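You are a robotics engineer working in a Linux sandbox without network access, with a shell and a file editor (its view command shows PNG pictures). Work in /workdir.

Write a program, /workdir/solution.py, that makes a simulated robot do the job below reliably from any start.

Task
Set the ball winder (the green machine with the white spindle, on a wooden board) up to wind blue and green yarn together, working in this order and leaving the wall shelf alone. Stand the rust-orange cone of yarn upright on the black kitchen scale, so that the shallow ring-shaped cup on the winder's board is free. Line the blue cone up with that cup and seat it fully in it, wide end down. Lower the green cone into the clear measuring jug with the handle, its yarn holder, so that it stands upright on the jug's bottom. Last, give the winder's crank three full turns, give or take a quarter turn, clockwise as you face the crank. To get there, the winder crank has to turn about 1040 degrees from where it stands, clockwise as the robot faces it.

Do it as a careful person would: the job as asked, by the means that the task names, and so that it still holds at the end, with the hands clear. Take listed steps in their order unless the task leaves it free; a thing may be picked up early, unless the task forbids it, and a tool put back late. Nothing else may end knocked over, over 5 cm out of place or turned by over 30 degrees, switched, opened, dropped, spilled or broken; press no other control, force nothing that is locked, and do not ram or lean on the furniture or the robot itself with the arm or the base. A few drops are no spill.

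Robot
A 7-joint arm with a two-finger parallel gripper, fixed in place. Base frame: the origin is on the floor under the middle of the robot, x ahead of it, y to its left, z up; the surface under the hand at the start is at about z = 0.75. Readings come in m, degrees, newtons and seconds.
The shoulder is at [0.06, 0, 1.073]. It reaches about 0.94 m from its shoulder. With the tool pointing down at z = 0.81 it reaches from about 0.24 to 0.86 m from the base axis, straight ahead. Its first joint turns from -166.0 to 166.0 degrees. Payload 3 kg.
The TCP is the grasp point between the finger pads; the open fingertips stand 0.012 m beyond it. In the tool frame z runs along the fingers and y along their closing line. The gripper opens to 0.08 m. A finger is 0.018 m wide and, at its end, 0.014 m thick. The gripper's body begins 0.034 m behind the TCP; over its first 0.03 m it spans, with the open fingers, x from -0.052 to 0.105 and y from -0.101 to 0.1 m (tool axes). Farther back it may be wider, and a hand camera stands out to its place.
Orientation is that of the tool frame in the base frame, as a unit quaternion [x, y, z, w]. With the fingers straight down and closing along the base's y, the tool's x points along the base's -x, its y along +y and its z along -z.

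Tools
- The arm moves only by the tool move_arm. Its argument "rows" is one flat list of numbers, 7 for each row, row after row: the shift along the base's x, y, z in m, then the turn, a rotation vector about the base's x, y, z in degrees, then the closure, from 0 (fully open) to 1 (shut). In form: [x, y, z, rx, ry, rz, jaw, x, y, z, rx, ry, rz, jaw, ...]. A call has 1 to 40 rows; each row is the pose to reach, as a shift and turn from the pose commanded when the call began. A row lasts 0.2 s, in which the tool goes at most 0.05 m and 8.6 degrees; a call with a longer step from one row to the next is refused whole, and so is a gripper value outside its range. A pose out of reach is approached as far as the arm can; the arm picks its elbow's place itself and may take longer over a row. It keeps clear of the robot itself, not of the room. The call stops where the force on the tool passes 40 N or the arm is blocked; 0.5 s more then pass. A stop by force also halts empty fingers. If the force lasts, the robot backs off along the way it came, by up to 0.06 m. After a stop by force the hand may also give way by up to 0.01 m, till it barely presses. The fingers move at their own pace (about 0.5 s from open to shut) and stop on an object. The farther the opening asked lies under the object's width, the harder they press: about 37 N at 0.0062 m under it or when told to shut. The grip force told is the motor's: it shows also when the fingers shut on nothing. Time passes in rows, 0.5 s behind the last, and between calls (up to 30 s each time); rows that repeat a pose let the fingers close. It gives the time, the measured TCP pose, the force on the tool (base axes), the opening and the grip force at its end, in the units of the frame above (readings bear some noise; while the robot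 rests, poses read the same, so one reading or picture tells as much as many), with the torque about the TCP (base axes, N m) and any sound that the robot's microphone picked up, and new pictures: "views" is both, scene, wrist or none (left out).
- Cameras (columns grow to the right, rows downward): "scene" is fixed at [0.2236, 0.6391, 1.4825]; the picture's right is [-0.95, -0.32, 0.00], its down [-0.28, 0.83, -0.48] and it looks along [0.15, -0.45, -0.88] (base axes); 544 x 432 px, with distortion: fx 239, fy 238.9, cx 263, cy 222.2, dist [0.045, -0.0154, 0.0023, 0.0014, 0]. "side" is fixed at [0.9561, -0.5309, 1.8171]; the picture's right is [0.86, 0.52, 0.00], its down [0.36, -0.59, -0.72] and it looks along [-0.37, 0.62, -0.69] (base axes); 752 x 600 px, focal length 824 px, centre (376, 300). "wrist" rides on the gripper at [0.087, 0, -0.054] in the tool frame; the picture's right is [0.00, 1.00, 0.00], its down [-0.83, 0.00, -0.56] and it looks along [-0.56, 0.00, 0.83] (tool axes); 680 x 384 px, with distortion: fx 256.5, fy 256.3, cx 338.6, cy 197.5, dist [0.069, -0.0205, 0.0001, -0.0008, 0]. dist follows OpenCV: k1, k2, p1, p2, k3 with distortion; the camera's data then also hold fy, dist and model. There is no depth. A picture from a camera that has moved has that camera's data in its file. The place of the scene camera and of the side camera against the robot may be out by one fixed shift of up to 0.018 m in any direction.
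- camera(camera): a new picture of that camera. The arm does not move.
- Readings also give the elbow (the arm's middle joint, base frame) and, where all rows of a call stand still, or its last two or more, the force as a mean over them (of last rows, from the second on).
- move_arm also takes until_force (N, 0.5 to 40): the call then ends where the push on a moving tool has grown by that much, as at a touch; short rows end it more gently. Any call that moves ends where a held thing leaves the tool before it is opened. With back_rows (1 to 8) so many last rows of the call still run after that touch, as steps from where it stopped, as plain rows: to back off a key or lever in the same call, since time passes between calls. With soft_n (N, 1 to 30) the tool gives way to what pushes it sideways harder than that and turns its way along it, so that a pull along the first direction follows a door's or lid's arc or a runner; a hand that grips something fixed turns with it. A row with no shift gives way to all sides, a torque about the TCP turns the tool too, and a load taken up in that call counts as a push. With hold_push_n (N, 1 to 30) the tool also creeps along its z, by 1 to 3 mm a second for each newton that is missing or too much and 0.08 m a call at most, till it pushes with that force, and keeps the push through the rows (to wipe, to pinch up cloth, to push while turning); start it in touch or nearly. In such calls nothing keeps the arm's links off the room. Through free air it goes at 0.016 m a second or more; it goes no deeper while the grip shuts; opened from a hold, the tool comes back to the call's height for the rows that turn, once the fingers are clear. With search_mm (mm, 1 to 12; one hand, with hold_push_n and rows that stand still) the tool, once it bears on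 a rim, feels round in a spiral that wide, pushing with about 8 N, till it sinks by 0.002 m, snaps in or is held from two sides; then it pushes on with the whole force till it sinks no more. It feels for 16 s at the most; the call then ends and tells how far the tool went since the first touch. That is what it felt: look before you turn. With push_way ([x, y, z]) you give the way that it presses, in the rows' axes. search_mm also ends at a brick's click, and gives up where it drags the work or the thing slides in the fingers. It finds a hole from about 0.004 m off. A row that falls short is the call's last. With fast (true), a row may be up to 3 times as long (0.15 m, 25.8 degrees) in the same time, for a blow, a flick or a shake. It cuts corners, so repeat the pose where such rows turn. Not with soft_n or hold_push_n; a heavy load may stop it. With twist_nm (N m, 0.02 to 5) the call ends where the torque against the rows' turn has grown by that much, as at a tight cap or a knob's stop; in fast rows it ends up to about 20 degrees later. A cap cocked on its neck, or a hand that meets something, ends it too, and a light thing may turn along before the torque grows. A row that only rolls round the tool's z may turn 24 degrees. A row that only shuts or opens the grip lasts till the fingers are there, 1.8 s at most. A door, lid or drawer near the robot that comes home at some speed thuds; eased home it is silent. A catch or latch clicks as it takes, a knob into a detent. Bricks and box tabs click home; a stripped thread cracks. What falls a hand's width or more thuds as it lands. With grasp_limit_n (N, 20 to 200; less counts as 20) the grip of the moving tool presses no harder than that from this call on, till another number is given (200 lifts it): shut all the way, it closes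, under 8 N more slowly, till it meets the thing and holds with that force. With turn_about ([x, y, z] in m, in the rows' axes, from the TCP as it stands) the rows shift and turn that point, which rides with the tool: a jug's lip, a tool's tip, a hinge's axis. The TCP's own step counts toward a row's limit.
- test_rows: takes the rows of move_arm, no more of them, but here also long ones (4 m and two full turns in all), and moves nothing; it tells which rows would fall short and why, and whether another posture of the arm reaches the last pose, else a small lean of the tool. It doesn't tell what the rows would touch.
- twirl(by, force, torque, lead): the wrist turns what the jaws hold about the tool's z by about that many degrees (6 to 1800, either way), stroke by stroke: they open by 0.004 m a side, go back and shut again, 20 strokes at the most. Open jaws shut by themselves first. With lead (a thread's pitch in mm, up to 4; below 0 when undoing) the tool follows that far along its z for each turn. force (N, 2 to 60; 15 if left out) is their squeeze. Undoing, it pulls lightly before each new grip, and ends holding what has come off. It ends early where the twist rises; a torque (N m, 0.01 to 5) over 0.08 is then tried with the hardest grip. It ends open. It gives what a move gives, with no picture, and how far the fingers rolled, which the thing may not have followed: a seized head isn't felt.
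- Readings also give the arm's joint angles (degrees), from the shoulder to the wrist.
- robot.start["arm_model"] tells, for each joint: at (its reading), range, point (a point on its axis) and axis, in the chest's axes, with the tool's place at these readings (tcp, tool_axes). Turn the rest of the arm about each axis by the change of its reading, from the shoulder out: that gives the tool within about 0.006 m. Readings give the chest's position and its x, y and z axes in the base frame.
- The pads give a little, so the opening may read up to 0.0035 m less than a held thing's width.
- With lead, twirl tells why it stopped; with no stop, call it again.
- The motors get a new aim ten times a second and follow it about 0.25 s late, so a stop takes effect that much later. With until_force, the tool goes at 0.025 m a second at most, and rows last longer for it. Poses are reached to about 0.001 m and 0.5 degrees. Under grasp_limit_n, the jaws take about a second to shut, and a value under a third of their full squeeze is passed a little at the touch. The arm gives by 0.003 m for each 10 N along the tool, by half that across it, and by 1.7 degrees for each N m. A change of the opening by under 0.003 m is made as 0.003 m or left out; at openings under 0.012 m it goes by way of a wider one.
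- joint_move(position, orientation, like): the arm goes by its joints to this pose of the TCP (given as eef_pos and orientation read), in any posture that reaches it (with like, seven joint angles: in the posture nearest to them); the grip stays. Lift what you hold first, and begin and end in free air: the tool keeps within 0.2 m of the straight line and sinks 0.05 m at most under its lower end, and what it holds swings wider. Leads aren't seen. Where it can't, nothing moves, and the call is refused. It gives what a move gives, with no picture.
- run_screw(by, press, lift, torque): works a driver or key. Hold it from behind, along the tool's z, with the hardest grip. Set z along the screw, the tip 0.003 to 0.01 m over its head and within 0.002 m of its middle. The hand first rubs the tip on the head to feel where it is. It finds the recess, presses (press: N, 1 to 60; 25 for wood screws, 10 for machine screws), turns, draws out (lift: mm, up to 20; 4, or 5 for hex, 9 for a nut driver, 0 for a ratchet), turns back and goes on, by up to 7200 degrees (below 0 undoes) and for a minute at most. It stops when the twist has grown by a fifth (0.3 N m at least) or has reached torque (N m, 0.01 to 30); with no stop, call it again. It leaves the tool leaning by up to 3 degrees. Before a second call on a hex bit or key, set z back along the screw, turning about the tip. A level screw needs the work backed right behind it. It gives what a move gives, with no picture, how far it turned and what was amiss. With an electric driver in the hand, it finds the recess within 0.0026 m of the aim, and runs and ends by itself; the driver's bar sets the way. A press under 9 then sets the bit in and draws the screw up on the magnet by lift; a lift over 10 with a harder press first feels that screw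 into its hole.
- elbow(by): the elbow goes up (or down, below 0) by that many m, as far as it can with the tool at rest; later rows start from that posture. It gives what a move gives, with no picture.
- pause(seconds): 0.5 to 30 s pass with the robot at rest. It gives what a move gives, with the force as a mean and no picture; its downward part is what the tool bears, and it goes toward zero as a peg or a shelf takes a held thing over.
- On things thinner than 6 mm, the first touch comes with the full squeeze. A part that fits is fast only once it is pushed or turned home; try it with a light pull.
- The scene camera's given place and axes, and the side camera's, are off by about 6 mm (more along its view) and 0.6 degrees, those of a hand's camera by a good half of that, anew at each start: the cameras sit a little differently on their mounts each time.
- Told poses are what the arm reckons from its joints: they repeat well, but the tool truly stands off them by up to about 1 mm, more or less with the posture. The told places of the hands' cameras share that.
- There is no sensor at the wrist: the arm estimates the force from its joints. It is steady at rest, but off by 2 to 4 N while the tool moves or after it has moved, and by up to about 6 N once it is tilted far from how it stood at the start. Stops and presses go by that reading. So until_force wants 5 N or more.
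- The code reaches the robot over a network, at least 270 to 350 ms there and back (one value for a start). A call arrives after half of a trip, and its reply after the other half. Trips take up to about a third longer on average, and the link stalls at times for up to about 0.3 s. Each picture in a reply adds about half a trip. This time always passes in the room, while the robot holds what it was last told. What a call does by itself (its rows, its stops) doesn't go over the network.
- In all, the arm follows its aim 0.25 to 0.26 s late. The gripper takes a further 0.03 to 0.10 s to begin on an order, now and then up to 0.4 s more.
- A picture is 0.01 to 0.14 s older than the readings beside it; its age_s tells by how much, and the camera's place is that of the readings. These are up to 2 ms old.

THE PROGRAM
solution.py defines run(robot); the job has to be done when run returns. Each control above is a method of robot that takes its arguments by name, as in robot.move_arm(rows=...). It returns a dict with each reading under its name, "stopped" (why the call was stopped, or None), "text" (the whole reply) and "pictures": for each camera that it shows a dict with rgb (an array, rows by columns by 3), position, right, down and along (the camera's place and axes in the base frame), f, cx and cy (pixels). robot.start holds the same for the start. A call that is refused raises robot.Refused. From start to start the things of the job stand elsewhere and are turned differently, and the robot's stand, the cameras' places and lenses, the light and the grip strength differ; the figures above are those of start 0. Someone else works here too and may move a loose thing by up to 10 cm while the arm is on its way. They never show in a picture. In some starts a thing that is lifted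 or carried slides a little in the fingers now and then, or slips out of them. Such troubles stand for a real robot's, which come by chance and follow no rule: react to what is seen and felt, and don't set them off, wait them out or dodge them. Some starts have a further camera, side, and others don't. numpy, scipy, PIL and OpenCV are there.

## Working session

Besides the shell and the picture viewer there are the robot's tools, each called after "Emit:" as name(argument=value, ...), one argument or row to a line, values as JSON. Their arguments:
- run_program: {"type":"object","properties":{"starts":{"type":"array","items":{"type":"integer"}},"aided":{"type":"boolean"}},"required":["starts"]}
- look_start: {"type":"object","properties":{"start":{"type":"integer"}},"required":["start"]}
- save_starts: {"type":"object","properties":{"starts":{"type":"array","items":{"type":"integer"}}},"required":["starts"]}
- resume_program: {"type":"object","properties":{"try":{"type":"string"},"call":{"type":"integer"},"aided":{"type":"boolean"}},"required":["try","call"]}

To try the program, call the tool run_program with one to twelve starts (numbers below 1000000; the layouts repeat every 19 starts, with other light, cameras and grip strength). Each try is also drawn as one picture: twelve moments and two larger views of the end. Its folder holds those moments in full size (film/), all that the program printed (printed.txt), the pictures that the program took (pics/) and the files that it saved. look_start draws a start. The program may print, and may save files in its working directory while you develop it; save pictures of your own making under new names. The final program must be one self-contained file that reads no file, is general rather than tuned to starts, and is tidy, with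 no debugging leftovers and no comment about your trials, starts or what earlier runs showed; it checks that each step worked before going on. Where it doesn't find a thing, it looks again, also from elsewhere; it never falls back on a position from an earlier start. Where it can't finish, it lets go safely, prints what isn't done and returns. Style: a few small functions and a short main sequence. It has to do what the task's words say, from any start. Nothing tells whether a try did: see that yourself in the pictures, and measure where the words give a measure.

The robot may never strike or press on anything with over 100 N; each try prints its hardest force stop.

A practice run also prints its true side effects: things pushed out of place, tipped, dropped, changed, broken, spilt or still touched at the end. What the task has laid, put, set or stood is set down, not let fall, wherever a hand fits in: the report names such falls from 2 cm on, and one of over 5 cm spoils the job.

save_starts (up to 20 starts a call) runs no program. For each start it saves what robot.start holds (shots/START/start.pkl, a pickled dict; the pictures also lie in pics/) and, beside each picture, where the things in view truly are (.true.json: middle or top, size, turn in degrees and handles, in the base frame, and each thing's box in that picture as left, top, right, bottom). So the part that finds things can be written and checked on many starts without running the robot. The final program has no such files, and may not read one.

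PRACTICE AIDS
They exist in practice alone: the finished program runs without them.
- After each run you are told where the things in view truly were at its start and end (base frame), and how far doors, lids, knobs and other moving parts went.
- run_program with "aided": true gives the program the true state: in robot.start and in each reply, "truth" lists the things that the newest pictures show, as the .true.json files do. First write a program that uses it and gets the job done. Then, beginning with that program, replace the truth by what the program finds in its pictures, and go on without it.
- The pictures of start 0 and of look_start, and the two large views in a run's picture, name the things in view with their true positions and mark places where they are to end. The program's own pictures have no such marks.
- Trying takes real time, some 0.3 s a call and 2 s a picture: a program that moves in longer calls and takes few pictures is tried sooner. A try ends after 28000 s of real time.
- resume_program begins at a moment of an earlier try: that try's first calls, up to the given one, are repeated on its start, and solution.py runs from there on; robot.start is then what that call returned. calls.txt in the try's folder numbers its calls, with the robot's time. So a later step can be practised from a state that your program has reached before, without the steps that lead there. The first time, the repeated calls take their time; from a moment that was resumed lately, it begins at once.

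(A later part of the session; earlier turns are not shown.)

```bash
cd /workdir; python3 rl.py 022; grep -v "^ *cone\|^ *\. \(stand\|cup\|pan\|lean\)" runs/022_start17/log.txt | sed -n '/#### move 1/,$p' | head -40 | cut -c1-220
```

```text
== 022_start10 loop done | calls 694 pics 202 clock 1631.3 cpu 145
   0 35:slid2 ->T0@(3,56)
   5 204:LOST carry/del r33/33@(21,0) 205:LOST withdraw/ r1/12@(21,0) ->T0@(21,0)
   11 411:slid2 ->T0@(21,0)
   15 537:LOST carry/del r5/33@(-1,50) ->T0@(4,56) 558:slid3 ->T0@(21,0)
== 022_start14 loop done | calls 798 pics 225 clock 1822.3 cpu 177
   0 37:LOST carry/del r5/38@(20,1) ->T0@(21,0)
   2 122:LOST carry/del r6/38@(16,5) ->T15@(19,7)
   3 170:LOST carry/del r5/38@(0,48) ->T0@(2,58)
   4 226:LOST carry/del r5/38@(20,1) ->T0@(21,1)
   7 341:LOST carry/del r14/38@(-14,28) ->T0@(-15,38)
   9 426:slid2 ->T1@(21,-0)
   12 526:LOST carry/del r24/38@(-14,30) ->T0@(-9,24)
   13 570:LOST carry/del r38/38@(21,0) ->T7@(21,1)
== 022_start17 FAILED at move 1 the rust cone would not stand in its place | calls 159 pics 60 clock 359.0 cpu 41
   1 54:LOST carry/del r7/32@(2,43) ->T0@(3,49)
== 022_start9 loop done | calls 578 pics 196 clock 1345.3 cpu 144
   0 33:slid3 ->T0@(3,56)
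   2 88:slid4 ->T0@(3,56)
   4 153:LOST carry/del r5/33@(18,5) ->T0@(21,0)
   8 275:slid3 ->T0@(4,56)
   14 433:slid2 ->T1@(3,56)
   16 487:slid2 ->T0@(4,56)
#### move 1
        . margin 15.95
        . margin 4.0
        . margin 16.3
        . margin 16.3
41 t92 move_ 9 withdraw/move_to/look_down [0.076, 0.599, 1.04] r0.60 tw180 ti-22 w 0.08 F [-0.5, -0.5, -1.1] q [77, 2, 12, 128, -1, 27, -180]  
42 t95 joint 0 swing/move_to/look_down [0.5, 0.408, 1.04] r0.60 tw180 ti-34 w 0.08 F [-1.1, 1.1, -1.0] q [49, 1, -6, 136, 2, 9, -181]  
43 t98 move_ 11 move_to/look_down/seek [0.686, 0.577, 0.98] r0.85 tw180 ti-34 w 0.08 F [-2.1, 0.0, 2.2] q [44, 48, -2, 73, 2, 25, -181]  
44 PIC 15 look_down seek move_cone
      crank 40.0
        . margin 19.11
        . margin 4.0
        . margin 4.0
45 t104 move_ 18 move_to/look_down/seek [0.186, 0.834, 1.01] r0.84 tw180 ti-34 w 0.08 F [0.9, 1.8, 1.5] q [76, 44, 7, 75, -7, 28, -176]  
46 PIC 16 look_down seek move_cone
      crank 40.0
        . margin 32.78
        . margin 16.26
        . margin 4.0
47 t107 move_ 6 move_to/look_down/seek [0.081, 0.834, 1.01] r0.83 tw180 ti-22 w 0.08 F [-0.8, -1.1, -0.1] q [84, 47, 8, 65, -8, 47, -176]  
48 PIC 17 look_down seek move_cone
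      crank 40.0
        . margin 20.1
        . margin 4.0
        . margin 15.98
49 t111 move_ 7 move_to/pick/move_cone [0.194, 0.876, 0.919] r0.89 tw170 ti-32 w 0.08 F [0.8, 2.0, 1.5] q [82, 64, 0, 52, -11, 33, -162]  
50 PIC 18 still_there pick move_cone
      crank 40.0
51 t115 move_ 4 pick/move_cone [0.193, 0.875, 0.86] r0.89 tw170 ti-33 w 0.08 F [-2.4, 2.2, 1.8] q [83, 70, -2, 49, -8, 28, -162]  
52 PIC 19 still_there pick move_cone
      crank 40.0
53 t117 move_ 4 grip/pick/move_cone [0.193, 0.875, 0.861] r0.89 tw170 ti-33 w 0.0533 F [-1.9, 1.1, 1.2] q [83, 70, -2, 49, -8, 28, -162]  
        . margin 19.12
54 t124 move_ 32 carry/deliver/move_cone [0.275, 0.778, 0.906] r0.81 tw165 ti-33 w 0.0 F [0.3, 0.7, 1.0] q [84, 46, -11, 86, -9, 16, -153] stopped in row 7: the held thing left the tool; the commanded pose is now the me 
        . margin 19.12
        . margin 19.12
        . margin 15.45
        . margin 4.0
        . margin 4.36
        . margin 4.36
```

```bash
cd /workdir && grep -v "^ *crank\|^ *\. margin" runs/022_start17/log.txt | sed -n '/^54 t/,$p' | head -40 | cut -c1-220; echo ....;  grep -v "^ *crank\|^ *\. margin" runs/022_start14/log.txt | sed -n '/^570 t/,$p' | head -30 | cut -c1-200; echo ...; grep -v "^ *crank\|^ *\. margin" runs/022_start14/log.txt | sed -n '/#### move 19/,$p' | tail -30 | cut -c1-200
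```

```text
54 t124 move_ 32 carry/deliver/move_cone [0.275, 0.778, 0.906] r0.81 tw165 ti-33 w 0.0 F [0.3, 0.7, 1.0] q [84, 46, -11, 86, -9, 16, -153] stopped in row 7: the held thing left the tool; the commanded pose is now the me 
55 t127 move_ 11 withdraw/move_to/look_down [0.22, 0.578, 1.041] r0.60 tw165 ti-33 w 0.0 F [-1.0, 1.6, 1.3] q [107, 2, -34, 133, -29, 15, -140]  
56 t130 joint 0 swing/move_to/look_down [0.501, 0.407, 1.04] r0.60 tw180 ti-34 w 0.0 F [-1.9, 1.6, 1.6] q [57, 1, -14, 136, 2, 9, -182]  
57 t134 move_ 11 move_to/look_down/seek [0.686, 0.578, 0.98] r0.85 tw180 ti-34 w 0.0 F [-1.0, 1.2, 0.4] q [48, 48, -8, 73, 10, 26, -185]  
58 t136 move_ 4 grip/look_down/seek [0.686, 0.578, 0.98] r0.85 tw180 ti-34 w 0.0798 F [-1.0, 1.3, 0.4] q [48, 48, -8, 73, 10, 26, -185]  
59 PIC 20 look_down seek move_cone
      cone [0.242 0.819 0.827] tilt 0 yaw -29.0 rel [-444.  241. -153.]
      cone [0.218 0.39  0.809] tilt 0 yaw 8.0 rel [-468. -188. -171.]
      cone [0.292 0.518 0.809] tilt 0 yaw -88.0 rel [-394.  -60. -171.]
        . cup 0.74
60 t140 move_ 15 move_to/look_down/seek [0.275, 0.78, 1.01] r0.81 tw180 ti-22 w 0.0798 F [-0.5, 0.7, 0.2] q [75, 40, -1, 75, 0, 42, -180]  
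61 PIC 21 look_down seek move_cone
      cone [0.242 0.819 0.827] tilt 0 yaw -29.0 rel [ -33.   39. -183.]
      cone [0.218 0.39  0.809] tilt 0 yaw 8.0 rel [ -57. -390. -201.]
      cone [0.292 0.518 0.809] tilt 0 yaw -88.0 rel [  17. -262. -201.]
62 t143 move_ 6 move_to/look_down/seek [0.159, 0.75, 1.01] r0.76 tw180 ti-22 w 0.0798 F [0.3, 0.7, 0.8] q [81, 30, 1, 93, -1, 35, -179]  
63 PIC 22 look_down seek move_cone
      cone [0.242 0.819 0.827] tilt 0 yaw -29.0 rel [  83.   69. -183.]
      cone [0.218 0.39  0.809] tilt 0 yaw 8.0 rel [  59. -360. -201.]
      cone [0.292 0.518 0.809] tilt 0 yaw -88.0 rel [ 133. -232. -201.]
        . stand 0.69 0.73
        . stand 0.91 0.85
        . lean 0.29
64 t147 move_ 7 withdraw/move_to/pick [0.139, 0.595, 1.04] r0.60 tw180 ti-22 w 0.0798 F [1.0, 1.7, 0.4] q [78, 2, 5, 128, 0, 28, -180]  
65 t150 joint 0 swing/move_to/pick [0.189, 0.586, 1.04] r0.60 tw140 ti-33 w 0.0798 F [-0.4, 0.4, 0.4] q [79, 3, 1, 127, -44, 32, -104]  
66 t153 move_ 11 move_to/pick/move_cone [0.241, 0.82, 0.918] r0.84 tw140 ti-33 w 0.0798 F [-0.8, 0.5, -0.7] q [77, 54, 5, 65, -40, 41, -112]  
67 PIC 23 still_there pick move_cone
      cone [0.231 0.893 0.827] tilt 0 yaw -29.0 rel [-10.  73. -91.]
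      cone [0.218 0.39  0.809] tilt 0 yaw 8.0 rel [ -23. -430. -109.]
      cone [0.292 0.518 0.809] tilt 0 yaw -88.0 rel [  51. -302. -109.]
        . stand 0.3 0.03
68 t158 move_ 16 move_to/look_down/seek [0.686, 0.577, 0.98] r0.85 tw180 ti-34 w 0.0798 F [-1.5, 0.4, 0.1] q [28, 50, 20, 71, -27, 28, -166]  
69 PIC 24 look_down seek move_cone
      cone [0.231 0.893 0.827] tilt 0 yaw -29.0 rel [-455.  316. -153.]
      cone [0.218 0.39  0.809] tilt 0 yaw 8.0 rel [-468. -187. -171.]
      cone [0.292 0.518 0.809] tilt 0 yaw -88.0 rel [-394.  -59. -171.]
        . cup 0.73
70 t162 move_ 16 move_to/look_down/seek [0.24, 0.821, 1.01] r0.84 tw180 ti-22 w 0.0798 F [1.3, 0.6, -1.0] q [60, 53, 30, 60, -29, 52, -168]  
71 PIC 25 look_down seek move_cone
      cone [0.231 0.893 0.827] tilt 0 yaw -29.0 rel [  -9.   72. -183.]
....
570 t1300 move_ 38 carry/deliver/move_cone [0.357, -0.823, 0.916] r0.87 tw140 ti-33 w 0.0 F [-0.3, 1.2, 0.6] q [-66, 67, -2, 43, -27, 48, -122] stopped in row 38: the held thing left the tool; the com
571 t1304 move_ 12 withdraw/move_to/look_down [0.264, -0.564, 1.04] r0.60 tw140 ti-33 w 0.0 F [0.8, -0.8, 1.0] q [-53, 3, -15, 127, -42, 32, -105]  
572 t1307 joint 0 swing/move_to/look_down [0.263, -0.565, 1.04] r0.60 tw180 ti-34 w 0.0 F [1.1, -1.4, 0.5] q [-57, 1, -13, 136, 1, 9, -181]  
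573 t1310 move_ 11 move_to/look_down/seek [0.343, -0.783, 0.949] r0.83 tw180 ti-34 w 0.0 F [-0.6, -0.7, 0.2] q [-66, 46, -5, 80, 7, 20, -184]  
574 t1313 move_ 4 grip/look_down/seek [0.343, -0.783, 0.95] r0.83 tw180 ti-34 w 0.0799 F [-0.6, -0.7, 0.2] q [-66, 46, -5, 80, 7, 20, -184]  
575 PIC 162 look_down seek move_cone
      cone [ 0.36  -0.816  0.829] tilt 7 yaw 150.0 rel [  17.  -33. -121.]
      cone [ 0.063 -0.48   0.809] tilt 0 yaw 119.0 rel [-280.  303. -140.]
      cone [ 0.214 -0.266  0.809] tilt 0 yaw -164.0 rel [-129.  517. -140.]
        . cup 0.59
576 t1315 move_ 4 move_to/look_down/seek [0.343, -0.784, 0.951] r0.83 tw180 ti-34 w 0.0799 F [-0.2, -1.9, 0.0] q [-66, 46, -5, 80, 7, 20, -184]  
577 PIC 163 look_down seek move_cone
      cone [ 0.36  -0.816  0.829] tilt 7 yaw 150.0 rel [  17.  -32. -122.]
      cone [ 0.063 -0.48   0.809] tilt 0 yaw 119.0 rel [-280.  304. -142.]
      cone [ 0.214 -0.266  0.809] tilt 0 yaw -164.0 rel [-129.  518. -142.]
578 t1319 move_ 11 withdraw/move_to/look_down [0.264, -0.563, 1.04] r0.60 tw180 ti-34 w 0.0799 F [0.7, -2.4, -0.4] q [-65, 1, -5, 136, 0, 9, -180]  
579 t1320 joint 0 swing/move_to/look_down [0.334, -0.534, 1.04] r0.60 tw180 ti-34 w 0.0799 F [-0.7, -1.3, -0.3] q [-60, 1, -2, 136, -1, 9, -179]  
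580 t1323 move_ 9 move_to/look_down/seek [0.416, -0.693, 0.981] r0.78 tw180 ti-34 w 0.0799 F [-0.2, -1.6, 0.0] q [-62, 34, 0, 97, 1, 16, -181]  
581 PIC 164 look_down seek move_cone
      cone [ 0.36  -0.816  0.829] tilt 7 yaw 150.0 rel [ -55. -123. -152.]
      cone [ 0.063 -0.48   0.809] tilt 0 yaw 119.0 rel [-352.  213. -172.]
      cone [ 0.214 -0.266  0.809] tilt 0 yaw -164.0 rel [-201.  427. -172.]
        . stand 0.56 0.59
        . stand 0.9 0.81
        . lean 7.15
582 t1327 move_ 9 withdraw/move_to/pick [0.334, -0.534, 1.04] r0.60 tw180 ti-34 w 0.0799 F [-0.9, -0.8, -0.6] q [-64, 1, 2, 136, 0, 9, -180]  
583 t1330 joint 0 swing/move_to/pick [0.263, -0.565, 1.04] r0.60 tw140 ti-33 w 0.0799 F [-0.6, -0.3, 0.1] q [-62, 3, -6, 127, -43, 32, -104]  
584 t1333 move_ 12 move_to/pick/move_cone [0.355, -0.822, 0.918] r0.87 tw140 ti-33 w 0.0799 F [-0.7, -0.5, 0.7] q [-68, 66, 3, 44, -33, 49, -120]  
585 PIC 165 still_there pick move_cone
      cone [ 0.36  -0.816  0.829] tilt 7 yaw 150.0 rel [  5.   6. -89.]
...
      cone [ 0.357 -0.826  0.882] tilt 0 yaw 51.0 rel [  1.  -3. -33.]
      cone [ 0.063 -0.48   0.809] tilt 0 yaw 119.0 rel [-293.  343. -106.]
      cone [ 0.214 -0.266  0.809] tilt 0 yaw -164.0 rel [-142.  557. -106.]
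        . cup 0.62
786 t1797 move_ 5 set_down/deliver/move_cone [0.357, -0.824, 0.858] r0.88 tw140 ti-33 w 0.0536 F [-0.1, 0.1, 1.9] q [-65, 74, -6, 40, -24, 44, -121] stopped in row 4: the force on the tool changed by 
787 t1799 move_ 4 grip/release/set_down [0.357, -0.824, 0.858] r0.88 tw140 ti-33 w 0.0796 F [-0.4, -0.6, 1.3] q [-65, 74, -6, 40, -24, 44, -121]  
788 t1802 move_ 3 release/set_down/deliver [0.357, -0.823, 0.917] r0.88 tw140 ti-33 w 0.0796 F [2.0, -0.2, 0.4] q [-64, 66, -6, 44, -23, 47, -123]  
789 t1806 move_ 12 withdraw/move_to/look_down [0.263, -0.564, 1.04] r0.60 tw140 ti-33 w 0.0796 F [1.2, -1.3, -0.5] q [-47, 3, -21, 127, -42, 31, -105]  
790 t1809 joint 0 swing/move_to/look_down [0.263, -0.564, 1.04] r0.60 tw180 ti-34 w 0.0796 F [1.1, -0.7, 1.0] q [-52, 1, -18, 136, 0, 9, -180]  
791 t1812 move_ 11 move_to/look_down/seek [0.342, -0.784, 0.95] r0.83 tw180 ti-34 w 0.0796 F [-0.9, -1.6, 1.0] q [-68, 46, -3, 80, 5, 20, -183]  
792 PIC 222 look_down seek move_cone
      cone [ 0.357 -0.826  0.825] tilt 0 yaw 51.0 rel [  15.  -42. -125.]
      cone [ 0.063 -0.48   0.809] tilt 0 yaw 119.0 rel [-279.  304. -141.]
      cone [ 0.214 -0.266  0.809] tilt 0 yaw -164.0 rel [-128.  518. -141.]
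        . cup 0.6
793 t1814 move_ 4 move_to/look_down/seek [0.342, -0.784, 0.95] r0.83 tw180 ti-34 w 0.0796 F [-0.9, -1.7, 1.0] q [-68, 46, -3, 80, 5, 20, -183]  
794 PIC 223 look_down seek move_cone
      cone [ 0.357 -0.826  0.825] tilt 0 yaw 51.0 rel [  15.  -42. -125.]
      cone [ 0.063 -0.48   0.809] tilt 0 yaw 119.0 rel [-279.  304. -141.]
      cone [ 0.214 -0.266  0.809] tilt 0 yaw -164.0 rel [-128.  518. -141.]
795 t1818 move_ 11 withdraw/move_to/look_down [0.263, -0.564, 1.04] r0.60 tw180 ti-34 w 0.0796 F [-0.7, -2.1, 0.1] q [-64, 1, -6, 136, 1, 9, -181]  
796 t1820 joint 0 swing/move_to/look_down [0.333, -0.534, 1.04] r0.60 tw180 ti-34 w 0.0796 F [-0.6, -1.1, 0.7] q [-60, 1, -3, 136, -1, 9, -179]  
797 t1822 move_ 9 move_to/look_down/seek [0.415, -0.694, 0.98] r0.78 tw180 ti-34 w 0.0796 F [1.3, -1.5, -1.6] q [-62, 34, -1, 97, 1, 15, -181]  
798 PIC 224 look_down seek move_cone
      cone [ 0.357 -0.826  0.825] tilt 0 yaw 51.0 rel [ -58. -132. -155.]
      cone [ 0.063 -0.48   0.809] tilt 0 yaw 119.0 rel [-352.  214. -171.]
      cone [ 0.214 -0.266  0.809] tilt 0 yaw -164.0 rel [-201.  428. -171.]
        . stand 0.91 0.84
        . stand 0.59 0.82
        . lean 1.28
```

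```bash
cd /workdir && grep -v "^ *crank\|^ *cone" runs/022_start17/log.txt | sed -n '/^71 PIC/,$p' | head -40 | cut -c1-220; cp solution.py /tmp/sol_loop.py; printf 'def run(robot):\n    robot.pause(seconds=1)\n' > solution.py
```

```text
71 PIC 25 look_down seek move_cone
        . margin 27.48
        . margin 16.26
        . margin 16.31
72 t165 move_ 6 move_to/look_down/seek [0.127, 0.785, 1.01] r0.79 tw180 ti-22 w 0.0798 F [0.2, 0.1, -0.4] q [59, 41, 34, 81, -31, 43, -164]  
73 PIC 26 look_down seek move_cone
        . stand 0.91 0.78
        . stand 0.56 0.72
        . lean 0.31
        . margin -12.0
        . margin 15.35
        . margin 4.0
        . margin 16.13
74 t172 move_ 18 move_to/look_down/seek [0.686, 0.577, 0.98] r0.85 tw180 ti-34 w 0.0798 F [-1.0, 0.6, 1.1] q [28, 50, 20, 71, -26, 28, -167]  
75 PIC 27 look_down seek move_cone
        . cup 0.73
        . margin 22.4
        . margin 4.0
        . margin 4.0
76 t177 move_ 17 move_to/look_down/seek [0.223, 0.853, 1.009] r0.87 tw180 ti-34 w 0.0798 F [0.4, 1.0, 1.1] q [63, 54, 27, 62, -32, 36, -166]  
77 PIC 28 look_down seek move_cone
        . margin 16.09
        . margin 4.0
        . margin 4.0
78 t180 move_ 6 move_to/look_down/seek [0.115, 0.813, 1.01] r0.82 tw180 ti-34 w 0.0798 F [-1.2, 0.4, 1.6] q [63, 42, 29, 83, -35, 27, -160]  
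79 PIC 29 look_down seek move_cone
        . stand 0.9 0.8
        . stand 0.51 0.74
        . lean 0.5
        . margin -12.0
        . margin 15.45
        . margin 4.0
        . margin 4.0
        . margin 4.0
80 t184 move_ 9 withdraw/move_to/look_down [0.1, 0.598, 1.04] r0.60 tw180 ti-34 w 0.0798 F [0.9, 1.5, 2.1] q [33, 2, 52, 136, -6, 9, -176]  
81 t187 joint 0 swing/move_to/look_down [0.5, 0.407, 1.04] r0.60 tw180 ti-34 w 0.0798 F [-0.8, -0.5, 2.4] q [34, 1, 9, 136, 0, 9, -180]  
82 t191 move_ 11 move_to/look_down/seek [0.687, 0.577, 0.98] r0.85 tw180 ti-34 w 0.0798 F [0.6, 2.0, 0.9] q [38, 48, 6, 72, -9, 26, -175]  
83 PIC 30 look_down seek move_cone
        . cup 0.73
        . margin 22.39
```

Emit:
resume_program(
  try="022_start14",
  call=42,
)

```text
start 14: the program ran to its end; ended at 94 s after 1 calls; force stops 0; side effects: cone of yarn was let fall 3 cm into its place; picture: runs/023_start14/film.png
truly, at the start (base frame, m): cone of yarn middle [0.357, -0.824, 0.825], turned -135.0 degrees; kitchen scale pan top [0.628, -0.303, 0.768], turned -135.0 degrees; cone of yarn middle [0.063, -0.48, 0.809], turned 119.0 degrees; cone cup of the ball winder top [0.357, -0.824, 0.766], turned -135.0 degrees; cone of yarn middle [0.214, -0.266, 0.809], turned -164.0 degrees; dye jug top [0.362, -0.083, 0.754], turned -137.0 degrees; winder crank middle [0.161, -0.654, 0.83], turned to 40.0 degrees (shut 0.0, open 360.0); stirring stick middle [0.398, -0.684, 1.235], turned -135.0 degrees; index card middle [0.414, -0.385, 0.75], turned -135.0 degrees; glass storage jar middle [0.601, -0.601, 1.312], turned -135.0 degrees; counter key middle [0.235, -0.543, 0.807], slid to -0.0 (shut 0.0, open 0.005); measuring jug middle [0.351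, -0.093, 0.822], turned -137.0 degrees; cone of yarn middle [0.692, -0.508, 1.289], turned -135.0 degrees; kitchen scale tare button middle [0.515, -0.268, 0.769], slid to -0.0 (shut 0.0, open 0.002); number wheel middle [0.248, -0.525, 0.777], turned to -0.0 degrees (shut 0.0, open 360.0); row counter middle [0.247, -0.53, 0.775], turned -135.0 degrees
truly, at the end (base frame, m): cone of yarn middle [0.357, -0.823, 0.825], turned -135.0 degrees; kitchen scale pan top [0.628, -0.303, 0.768], turned -135.0 degrees; cone of yarn middle [0.063, -0.48, 0.809], turned 119.0 degrees; cone cup of the ball winder top [0.357, -0.824, 0.766], turned -135.0 degrees; cone of yarn middle [0.214, -0.266, 0.809], turned -164.0 degrees; dye jug top [0.362, -0.083, 0.754], turned -137.0 degrees; winder crank middle [0.161, -0.654, 0.83], turned to 40.0 degrees (shut 0.0, open 360.0); kitchen scale middle [0.615, -0.29, 0.759], turned -135.0 degrees; kitchen scale tare button middle [0.515, -0.268, 0.769], slid to -0.0 (shut 0.0, open 0.002); mister trigger middle [0.876, -0.368, 0.926], turned to -0.0 degrees (shut 0.0, open 20.0); water mister middle [0.855, -0.389, 0.86], turned -135.0 degrees; ink pad middle [0.523, -0.481, 0.758], turned -135.0 degrees; dye beaker middle [0.75, -0.495, 0.797], turned -135.0 degrees; index card middle [0.414, -0.385, 0.75], turned -135.0 degrees; measuring jug middle [0.351, -0.093, 0.822], turned -137.0 degrees; carder feed roller middle [0.885, -0.089, 0.816], turned to 0.0 degrees (shut 0.0, open 360.0)
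truly, parts that move: winder crank turns from 0 (shut) to 360 (open) degrees: 40 at the start, 40 to 40 on the way, 40 at the end; counter key slides from 0 (shut) to 5 (open) mm: -0 at the start, -0 to -0 on the way, -0 at the end; kitchen scale tare button slides from 0 (shut) to 2 (open) mm: -0 at the start, -0 to -0 on the way, -0 at the end; number wheel turns from 0 (shut) to 360 (open) degrees: -0 at the start, -0 to -0 on the way, -0 at the end; mister trigger turns from 0 (shut) to 20 (open) degrees: -0 at the start, -0 to -0 on the way, -0 at the end; winder spindle turns from 0 (shut) to 360 (open) degrees: 200 at the start, 200 to 200 on the way, 200 at the end; button box lid turns from 0 (shut) to 100 (open) degrees: -0 at the start, -0 to -0 on the way, -0 at the end; yellow weft row slides from 0 (shut) to 90 (open) mm: 60 at the start, 60 to 60 on the way, 60 at the end
```

```bash
cd /workdir && grep -A3 "^####" runs/022_start14/log.txt | grep -v "margin\|^--" | cut -c1-60 | head -12;  grep -A6 "^####" runs/022_start14/log.txt | grep "^####\|^[0-9]" | cut -c1-20 | awk '/####/{printf "\n%s ",$3;next}{printf "%s ",$1}'; echo; grep -A12 "^153 t" runs/022_start9/log.txt | cut -c1-200 | head -3; grep "^37 t" runs/022_start14/log.txt | cut -c1-200;  grep "^20[45] t" runs/022_start10/log.txt | cut -c1-250
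```

```text
#### move 0
#### move 1
#### move 2
#### move 3
#### move 4
#### move 5
#### move 6
#### move 7
#### move 8
#### move 9
#### move 10
#### move 11

0 19 20 
1 70 71 
2 103 104 
3 153 154 
4 207 208 
5 259 260 
6 292 293 
7 324 325 
8 378 379 
9 409 410 
10 442 443 
11 474 475 
12 507 508 
13 553 554 
14 604 605 
15 635 636 
16 669 670 
17 701 702 
18 734 735 
19 766 767 
153 t359 move_ 33 carry/deliver/move_cone [0.802, 0.411, 0.915] r0.85 tw184 ti-33 w 0.0 F [2.0, 0.2, 0.7] q [22, 54, 10, 72, -10, 22, -180] stopped in row 5: the held thing left the tool; the commande
        . margin 22.71
        . margin 22.71
37 t80 move_ 38 carry/deliver/move_cone [0.36, -0.806, 0.914] r0.86 tw150 ti-33 w 0.0 F [-1.4, -1.6, 0.7] q [-71, 58, 6, 61, -36, 37, -126] stopped in row 5: the held thing left the tool; the commande
204 t478 move_ 33 carry/deliver/move_cone [0.885, -0.28, 0.914] r0.87 tw190 ti-33 w 0.0 F [-0.5, 1.6, -2.0] q [-38, 64, 32, 60, -32, 30, -178] stopped in row 33: the held thing left the tool; the commanded pose is now the m 
205 t479 move_ 12 withdraw/move_to/look_down [0.885, -0.28, 0.934] r0.87 tw190 ti-33 w 0.0 F [-0.2, 0.8, -1.6] q [-39, 62, 32, 61, -32, 32, -179] stopped in row 1: the held thing left the tool; the commanded pose is now the me 
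```

Emit:
resume_program(
  try="022_start14",
  call=102,
)

```text
start 14: the program ran to its end; ended at 235 s after 1 calls; force stops 0; side effects: none; picture: runs/024_start14/film.png
truly, at the start (base frame, m): cone of yarn middle [0.357, -0.824, 0.825], turned -135.0 degrees; kitchen scale pan top [0.628, -0.303, 0.768], turned -135.0 degrees; cone of yarn middle [0.063, -0.48, 0.809], turned 119.0 degrees; cone cup of the ball winder top [0.357, -0.824, 0.766], turned -135.0 degrees; cone of yarn middle [0.214, -0.266, 0.809], turned -164.0 degrees; dye jug top [0.362, -0.083, 0.754], turned -137.0 degrees; winder crank middle [0.161, -0.654, 0.83], turned to 40.0 degrees (shut 0.0, open 360.0); stirring stick middle [0.398, -0.684, 1.235], turned -135.0 degrees; index card middle [0.414, -0.385, 0.75], turned -135.0 degrees; glass storage jar middle [0.601, -0.601, 1.312], turned -135.0 degrees; counter key middle [0.235, -0.543, 0.807], slid to -0.0 (shut 0.0, open 0.005); measuring jug middle [0.351, -0.093, 0.822], turned -137.0 degrees; cone of yarn middle [0.692, -0.508, 1.289], turned -135.0 degrees; kitchen scale tare button middle [0.515, -0.268, 0.769], slid to -0.0 (shut 0.0, open 0.002); number wheel middle [0.248, -0.525, 0.777], turned to -0.0 degrees (shut 0.0, open 360.0); row counter middle [0.247, -0.53, 0.775], turned -135.0 degrees
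truly, at the end (base frame, m): cone of yarn middle [0.356, -0.825, 0.825], turned -136.0 degrees; kitchen scale pan top [0.628, -0.303, 0.768], turned -135.0 degrees; cone of yarn middle [0.063, -0.48, 0.809], turned 119.0 degrees; cone cup of the ball winder top [0.357, -0.824, 0.766], turned -135.0 degrees; cone of yarn middle [0.214, -0.266, 0.809], turned -164.0 degrees; dye jug top [0.362, -0.083, 0.754], turned -137.0 degrees; winder crank middle [0.161, -0.654, 0.83], turned to 40.0 degrees (shut 0.0, open 360.0); winder spindle middle [0.251, -0.718, 0.838], turned to 200.0 degrees (shut 0.0, open 360.0); pen pot middle [0.495, -0.778, 0.799], turned -135.0 degrees; water beaker middle [0.544, -0.7, 0.797], turned -135.0 degrees; rubber stamp middle [0.481, -0.608, 0.789], turned -135.0 degrees; weaving comb middle [0.368, -0.636, 0.755], turned -135.0 degrees; stirring stick middle [0.398, -0.684, 1.235], turned -135.0 degrees; wooden button box middle [0.495, -0.735, 1.25], turned -135.0 degrees; button box lid middle [0.494, -0.735, 1.273], turned to -0.0 degrees (shut 0.0, open 100.0); row counter middle [0.247, -0.53, 0.775], turned -135.0 degrees
truly, parts that move: winder crank turns from 0 (shut) to 360 (open) degrees: 40 at the start, 40 to 40 on the way, 40 at the end; counter key slides from 0 (shut) to 5 (open) mm: -0 at the start, -0 to -0 on the way, -0 at the end; kitchen scale tare button slides from 0 (shut) to 2 (open) mm: -0 at the start, -0 to -0 on the way, -0 at the end; number wheel turns from 0 (shut) to 360 (open) degrees: -0 at the start, -0 to -0 on the way, -0 at the end; mister trigger turns from 0 (shut) to 20 (open) degrees: -0 at the start, -0 to -0 on the way, -0 at the end; carder feed roller turns from 0 (shut) to 360 (open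) degrees: 0 at the start, 0 to 0 on the way, 0 at the end; winder spindle turns from 0 (shut) to 360 (open) degrees: 200 at the start, 200 to 200 on the way, 200 at the end; button box lid turns from 0 (shut) to 100 (open) degrees: -0 at the start, -0 to -0 on the way, -0 at the end
```

```bash
cd /workdir && grep -v "^ *crank\|^ *\. \|0.063 -0.48\|0.214 -0.266" runs/022_start14/log.txt | sed -n '/^584 t/,/^594 /p;/^778 /,/^787 /p' | cut -c1-200
```

```text
584 t1333 move_ 12 move_to/pick/move_cone [0.355, -0.822, 0.918] r0.87 tw140 ti-33 w 0.0799 F [-0.7, -0.5, 0.7] q [-68, 66, 3, 44, -33, 49, -120]  
585 PIC 165 still_there pick move_cone
      cone [ 0.36  -0.816  0.829] tilt 7 yaw 150.0 rel [  5.   6. -89.]
586 t1337 move_ 4 pick/move_cone [0.355, -0.822, 0.858] r0.87 tw140 ti-33 w 0.0799 F [-1.5, -1.9, 0.7] q [-68, 73, 2, 41, -33, 45, -118]  
587 PIC 166 still_there pick move_cone
      cone [ 0.36  -0.816  0.829] tilt 7 yaw 150.0 rel [  5.   6. -29.]
588 t1340 move_ 4 grip/pick/move_cone [0.355, -0.822, 0.859] r0.87 tw140 ti-33 w 0.054 F [-2.5, -2.7, 3.7] q [-68, 73, 2, 41, -33, 45, -118]  
589 t1342 move_ 5 carry/deliver/move_cone [0.356, -0.824, 0.915] r0.88 tw140 ti-33 w 0.054 F [0.0, -0.6, -2.6] q [-68, 68, 2, 41, -32, 50, -121]  
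590 PIC 167 deliver move_cone
      cone [ 0.36  -0.817  0.885] tilt 7 yaw 150.0 rel [  4.   7. -30.]
591 t1346 move_ 5 set_down/deliver/move_cone [0.356, -0.824, 0.859] r0.88 tw140 ti-33 w 0.054 F [-1.6, -1.5, 2.1] q [-68, 75, 1, 37, -32, 47, -120] stopped in row 4: the force on the tool changed by a
592 t1348 move_ 4 grip/release/set_down [0.356, -0.824, 0.859] r0.88 tw140 ti-33 w 0.0799 F [-1.6, -1.8, 2.1] q [-68, 75, 1, 37, -32, 47, -120]  
593 t1352 move_ 3 release/set_down/deliver [0.356, -0.824, 0.919] r0.88 tw140 ti-33 w 0.0799 F [0.2, -0.4, 0.4] q [-68, 67, 2, 42, -31, 50, -121]  
594 t1355 move_ 12 withdraw/move_to/look_down [0.263, -0.565, 1.04] r0.60 tw140 ti-33 w 0.0799 F [-1.1, -1.7, 1.0] q [-59, 3, -9, 127, -42, 32, -105]  
778 t1774 move_ 7 move_to/pick/move_cone [0.628, -0.302, 0.92] r0.64 tw130 ti-33 w 0.0796 F [-0.6, -2.6, 1.2] q [-22, 22, -4, 117, -53, 31, -83]  
779 PIC 219 still_there pick move_cone
      cone [ 0.628 -0.304  0.827] tilt 0 yaw 83.0 rel [  1.  -2. -93.]
780 t1778 move_ 4 pick/move_cone [0.627, -0.302, 0.86] r0.64 tw130 ti-33 w 0.0796 F [-0.3, -1.1, 1.6] q [-20, 29, -6, 115, -59, 27, -76]  
781 PIC 220 still_there pick move_cone
      cone [ 0.628 -0.304  0.827] tilt 0 yaw 83.0 rel [  1.  -2. -33.]
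782 t1780 move_ 4 grip/pick/move_cone [0.627, -0.302, 0.86] r0.64 tw130 ti-33 w 0.0536 F [-0.3, -0.7, 1.6] q [-20, 29, -6, 115, -59, 27, -76]  
783 t1792 move_ 38 carry/deliver/move_cone [0.356, -0.823, 0.915] r0.88 tw140 ti-33 w 0.0536 F [0.5, -0.1, -1.0] q [-64, 67, -6, 44, -24, 47, -123]  
784 t1793 move_ 1 carry/deliver/move_cone [0.356, -0.823, 0.915] r0.88 tw140 ti-33 w 0.0536 F [0.6, -0.2, -1.0] q [-65, 67, -6, 44, -24, 47, -123]  
785 PIC 221 deliver move_cone
      cone [ 0.357 -0.826  0.882] tilt 0 yaw 51.0 rel [  1.  -3. -33.]
786 t1797 move_ 5 set_down/deliver/move_cone [0.357, -0.824, 0.858] r0.88 tw140 ti-33 w 0.0536 F [-0.1, 0.1, 1.9] q [-65, 74, -6, 40, -24, 44, -121] stopped in row 4: the force on the tool changed by 
787 t1799 move_ 4 grip/release/set_down [0.357, -0.824, 0.858] r0.88 tw140 ti-33 w 0.0796 F [-0.4, -0.6, 1.3] q [-65, 74, -6, 40, -24, 44, -121]  
```

Emit:
resume_program(
  try="022_start14",
  call=603,
)

```text
start 14: the program ran to its end; ended at 1394 s after 1 calls; force stops 6, the hardest at 40 N; side effects: row counter was pushed out of place; rust cone was dropped, not set down; picture: runs/025_start14/film.png
truly, at the start (base frame, m): cone of yarn middle [0.357, -0.824, 0.825], turned -135.0 degrees; kitchen scale pan top [0.628, -0.303, 0.768], turned -135.0 degrees; cone of yarn middle [0.063, -0.48, 0.809], turned 119.0 degrees; cone cup of the ball winder top [0.357, -0.824, 0.766], turned -135.0 degrees; cone of yarn middle [0.214, -0.266, 0.809], turned -164.0 degrees; dye jug top [0.362, -0.083, 0.754], turned -137.0 degrees; winder crank middle [0.161, -0.654, 0.83], turned to 40.0 degrees (shut 0.0, open 360.0); stirring stick middle [0.398, -0.684, 1.235], turned -135.0 degrees; index card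 middle [0.414, -0.385, 0.75], turned -135.0 degrees; glass storage jar middle [0.601, -0.601, 1.312], turned -135.0 degrees; counter key middle [0.235, -0.543, 0.807], slid to -0.0 (shut 0.0, open 0.005); measuring jug middle [0.351, -0.093, 0.822], turned -137.0 degrees; cone of yarn middle [0.692, -0.508, 1.289], turned -135.0 degrees; kitchen scale tare button middle [0.515, -0.268, 0.769], slid to -0.0 (shut 0.0, open 0.002); number wheel middle [0.248, -0.525, 0.777], turned to -0.0 degrees (shut 0.0, open 360.0); row counter middle [0.247, -0.53, 0.775], turned -135.0 degrees
truly, at the end (base frame, m): cone of yarn middle [0.54, -0.305, 0.827], turned -152.0 degrees; kitchen scale pan top [0.628, -0.303, 0.768], turned -135.0 degrees; cone of yarn middle [0.063, -0.48, 0.809], turned 119.0 degrees; cone cup of the ball winder top [0.357, -0.824, 0.766], turned -135.0 degrees; cone of yarn middle [0.214, -0.266, 0.809], turned -164.0 degrees; dye jug top [0.362, -0.083, 0.754], turned -137.0 degrees; winder crank middle [0.154, -0.66, 0.818], turned to 70.0 degrees (shut 0.0, open 360.0); winder spindle middle [0.251, -0.718, 0.838], turned to 350.2 degrees (shut 0.0, open 360.0); pen pot middle [0.495, -0.778, 0.799], turned -135.0 degrees; water beaker middle [0.544, -0.7, 0.797], turned -135.0 degrees; rubber stamp middle [0.481, -0.608, 0.789], turned -135.0 degrees; weaving comb middle [0.368, -0.636, 0.755], turned -135.0 degrees; stirring stick middle [0.398, -0.684, 1.235], turned -135.0 degrees; wooden button box middle [0.495, -0.735, 1.25], turned -135.0 degrees; button box lid middle [0.494, -0.735, 1.273], turned to -0.0 degrees (shut 0.0, open 100.0); tape measure middle [0.346, -0.841, 1.263], turned -135.0 degrees
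truly, parts that move: winder crank turns from 0 (shut) to 360 (open) degrees: 40 at the start, 40 to 70 on the way, 70 at the end; counter key slides from 0 (shut) to 5 (open) mm: -0 at the start, -0 to -0 on the way, -0 at the end; kitchen scale tare button slides from 0 (shut) to 2 (open) mm: -0 at the start, -0 to -0 on the way, -0 at the end; number wheel turns from 0 (shut) to 360 (open) degrees: -0 at the start, -0 to 36 on the way, 36 at the end; winder spindle turns from 0 (shut) to 360 (open) degrees: 200 at the start, 200 to 350.2 on the way, 350.2 at the end; button box lid turns from 0 (shut) to 100 (open) degrees: -0 at the start, -0 to -0 on the way, -0 at the end; carder feed roller turns from 0 (shut) to 360 (open) degrees: 0 at the start, 0 to 0 on the way, 0 at the end; yellow weft row slides from 0 (shut) to 90 (open) mm: 60 at the start, 60 to 60 on the way, 60 at the end
```

```bash
cd /workdir && grep -H MOVED runs/0[12]*/log.txt | cut -c1-150 | awk '{k=$1 $3 $4; if(c[k]++<2)print}' | head -30; cat rs.py; cat c32.py
```

```text
runs/013_start1/log.txt:      MOVED weaving comb [ 0.368 -0.636  0.755] -> [ 0.371 -0.635  0.755]
runs/015_start17/log.txt:      MOVED weaving comb [0.53  0.615 0.755] -> [0.529 0.615 0.758]
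runs/015_start17/log.txt:      MOVED pen pot [0.671 0.743 0.799] -> [0.673 0.768 0.799]
runs/017_start5/log.txt:      MOVED measuring jug [0.218 0.318 0.822] -> [0.218 0.32  0.822]
runs/021_start10/log.txt:      MOVED index card [0.615 0.07  0.75 ] -> [0.607 0.072 0.75 ]
runs/021_start14/log.txt:      MOVED number wheel [ 0.248 -0.525  0.777] -> [ 0.237 -0.515  0.777]
runs/021_start14/log.txt:      MOVED counter key [ 0.235 -0.543  0.807] -> [ 0.225 -0.535  0.807]
runs/021_start14/log.txt:      MOVED row counter [ 0.247 -0.53   0.775] -> [ 0.237 -0.521  0.775]
runs/021_start14/log.txt:      MOVED weaving comb [ 0.368 -0.636  0.755] -> [ 0.29  -0.557  0.755]
runs/021_start14/log.txt:      MOVED weaving comb [ 0.29  -0.557  0.755] -> [ 0.273 -0.598  0.755]
runs/021_start14/log.txt:      MOVED counter key [ 0.225 -0.535  0.807] -> [ 0.227 -0.533  0.807]
runs/021_start14/log.txt:      MOVED row counter [ 0.237 -0.521  0.775] -> [ 0.238 -0.519  0.775]
runs/021_start14/log.txt:      MOVED number wheel [ 0.237 -0.515  0.777] -> [ 0.237 -0.513  0.777]
runs/021_start17/log.txt:      MOVED ink pad [0.374 0.771 0.758] -> [0.391 0.744 0.758]
runs/021_start9/log.txt:      MOVED weaving comb [0.672 0.403 0.755] -> [0.662 0.414 0.755]
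runs/021_start9/log.txt:      MOVED weaving comb [0.66  0.415 0.755] -> [0.649 0.418 0.755]
runs/021_start9/log.txt:      MOVED kitchen scale pan [0.337 0.664 0.768] -> [0.295 0.723 0.768]
runs/021_start9/log.txt:      MOVED kitchen scale tare button [0.303 0.551 0.769] -> [0.285 0.605 0.769]
runs/021_start9/log.txt:      MOVED ink pad [0.516 0.559 0.758] -> [0.513 0.561 0.758]
runs/021_start9/log.txt:      MOVED rubber stamp [0.643 0.516 0.789] -> [0.637 0.544 0.789]
# summary of a run folder: trouble lines only
import sys,re,glob
for d in sorted(glob.glob(f'/workdir/runs/{sys.argv[1]}_*')):
    L=open(d+'/log.txt').read().split('\n'); out=[]; sc={}
    for l in L:
        m=re.match(r'\s+\. (\w+) (.*)',l)
        if m: sc.setdefault(m[1],[]).append(m[2].split()[0] if m[1] not in('jug','knob') else str(max(map(float,m[2].split()))) if m[1]=='jug' else m[2].split()[1])
        elif 'MOVED' in l or 'REFUSED' in l or re.search(r'tilt ([3-9]|\d\d)',l): out.append(re.sub(' +',' ',l).split('rel')[0][:110])
        elif ('stopped' in l and 'set_down' not in l and 'let_go' not in l) or 'short' in l or 'out of reach' in l: out.append(re.sub(r' q \[.*?\]','',l).replace('stopped in row','STOP').replace('/move_cone','').replace('move_ ','').replace(', ',',').replace('the held thing left the tool; the commanded pose','LOST')[:135])
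        elif 'set_down' in l and 'stopped' in l: m=re.search(r', ([.\d]+)\] r.* w ([.\d]+)',l); sc.setdefault('down',[]).append(m[1]+'/'+m[2])
    print('==',d.split('/')[-1],open(d+'/printed.txt').read().strip().split('\n')[-1],'| winds',sum('rise/wind' in l for l in L),'picks',sum('grip/pick' in l and 'w 0.05' in l for l in L))
    print('  ',' | '.join(k+' '+' '.join(v if k=='down' else sorted(v,key=float)[:2]) for k,v in sc.items() if k not in('stand','winder')))
    last=None
    for o in out:
        if o[:40]!=last: print('  ',o)
        last=o[:40]
from c16 import *
# offline: lying pick + put_aside plan
class F2(Fake):
    holding=False
    def follow(s,poses,**k): s.all=getattr(s,'all',[])+poses; s.position,s.turn=s.pose=poses[-1]; return True
    def rise(s,z): pass
for d,k,col in (('014_start17',17,'rust'),('015_start17',12,'rust'),('016_start10',13,'blue'),('020_start9',22,'blue'),('020_start9',26,'blue')):
    room,_,S=room_of(d); V,L=run_views(d)
    if col=='blue': room.places['rust cone']=S['pan']
    o=[o for o in true_cones(L[k]) if o['tilt']>50][0]
    c=find_fallen(V[k:k+3],at_height(o['centre'],TABLE),col); t0=time.time()
    m=Move(col,SCALE,.04,Grip(.092,-33)); g,pose=choose_grasp(room,m,c); H=room.heights(m.cone.name)
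    if g is None: print(d,'no grasp'); continue
    print(d,g,[round(room.margin(H,q)*1000) for q in approach(*pose)],round(time.time()-t0)); t0=time.time()
    a=F2(*pose); put_aside(a,room,m,g)
    if hasattr(a,'all'): print('   ',round(time.time()-t0),'s end',a.position.round(2),'tw',round(twist(*a.pose)),'tilt',round((360-a.turn.as_euler('ZXY',degrees=True)[2])%360-180),'m',min(round(room.margin(H,q)*1000) for q in a.all),'z',*[round((q[0][2]-TABLE)*100) for q in a.all])
    else: print('   no way')
```

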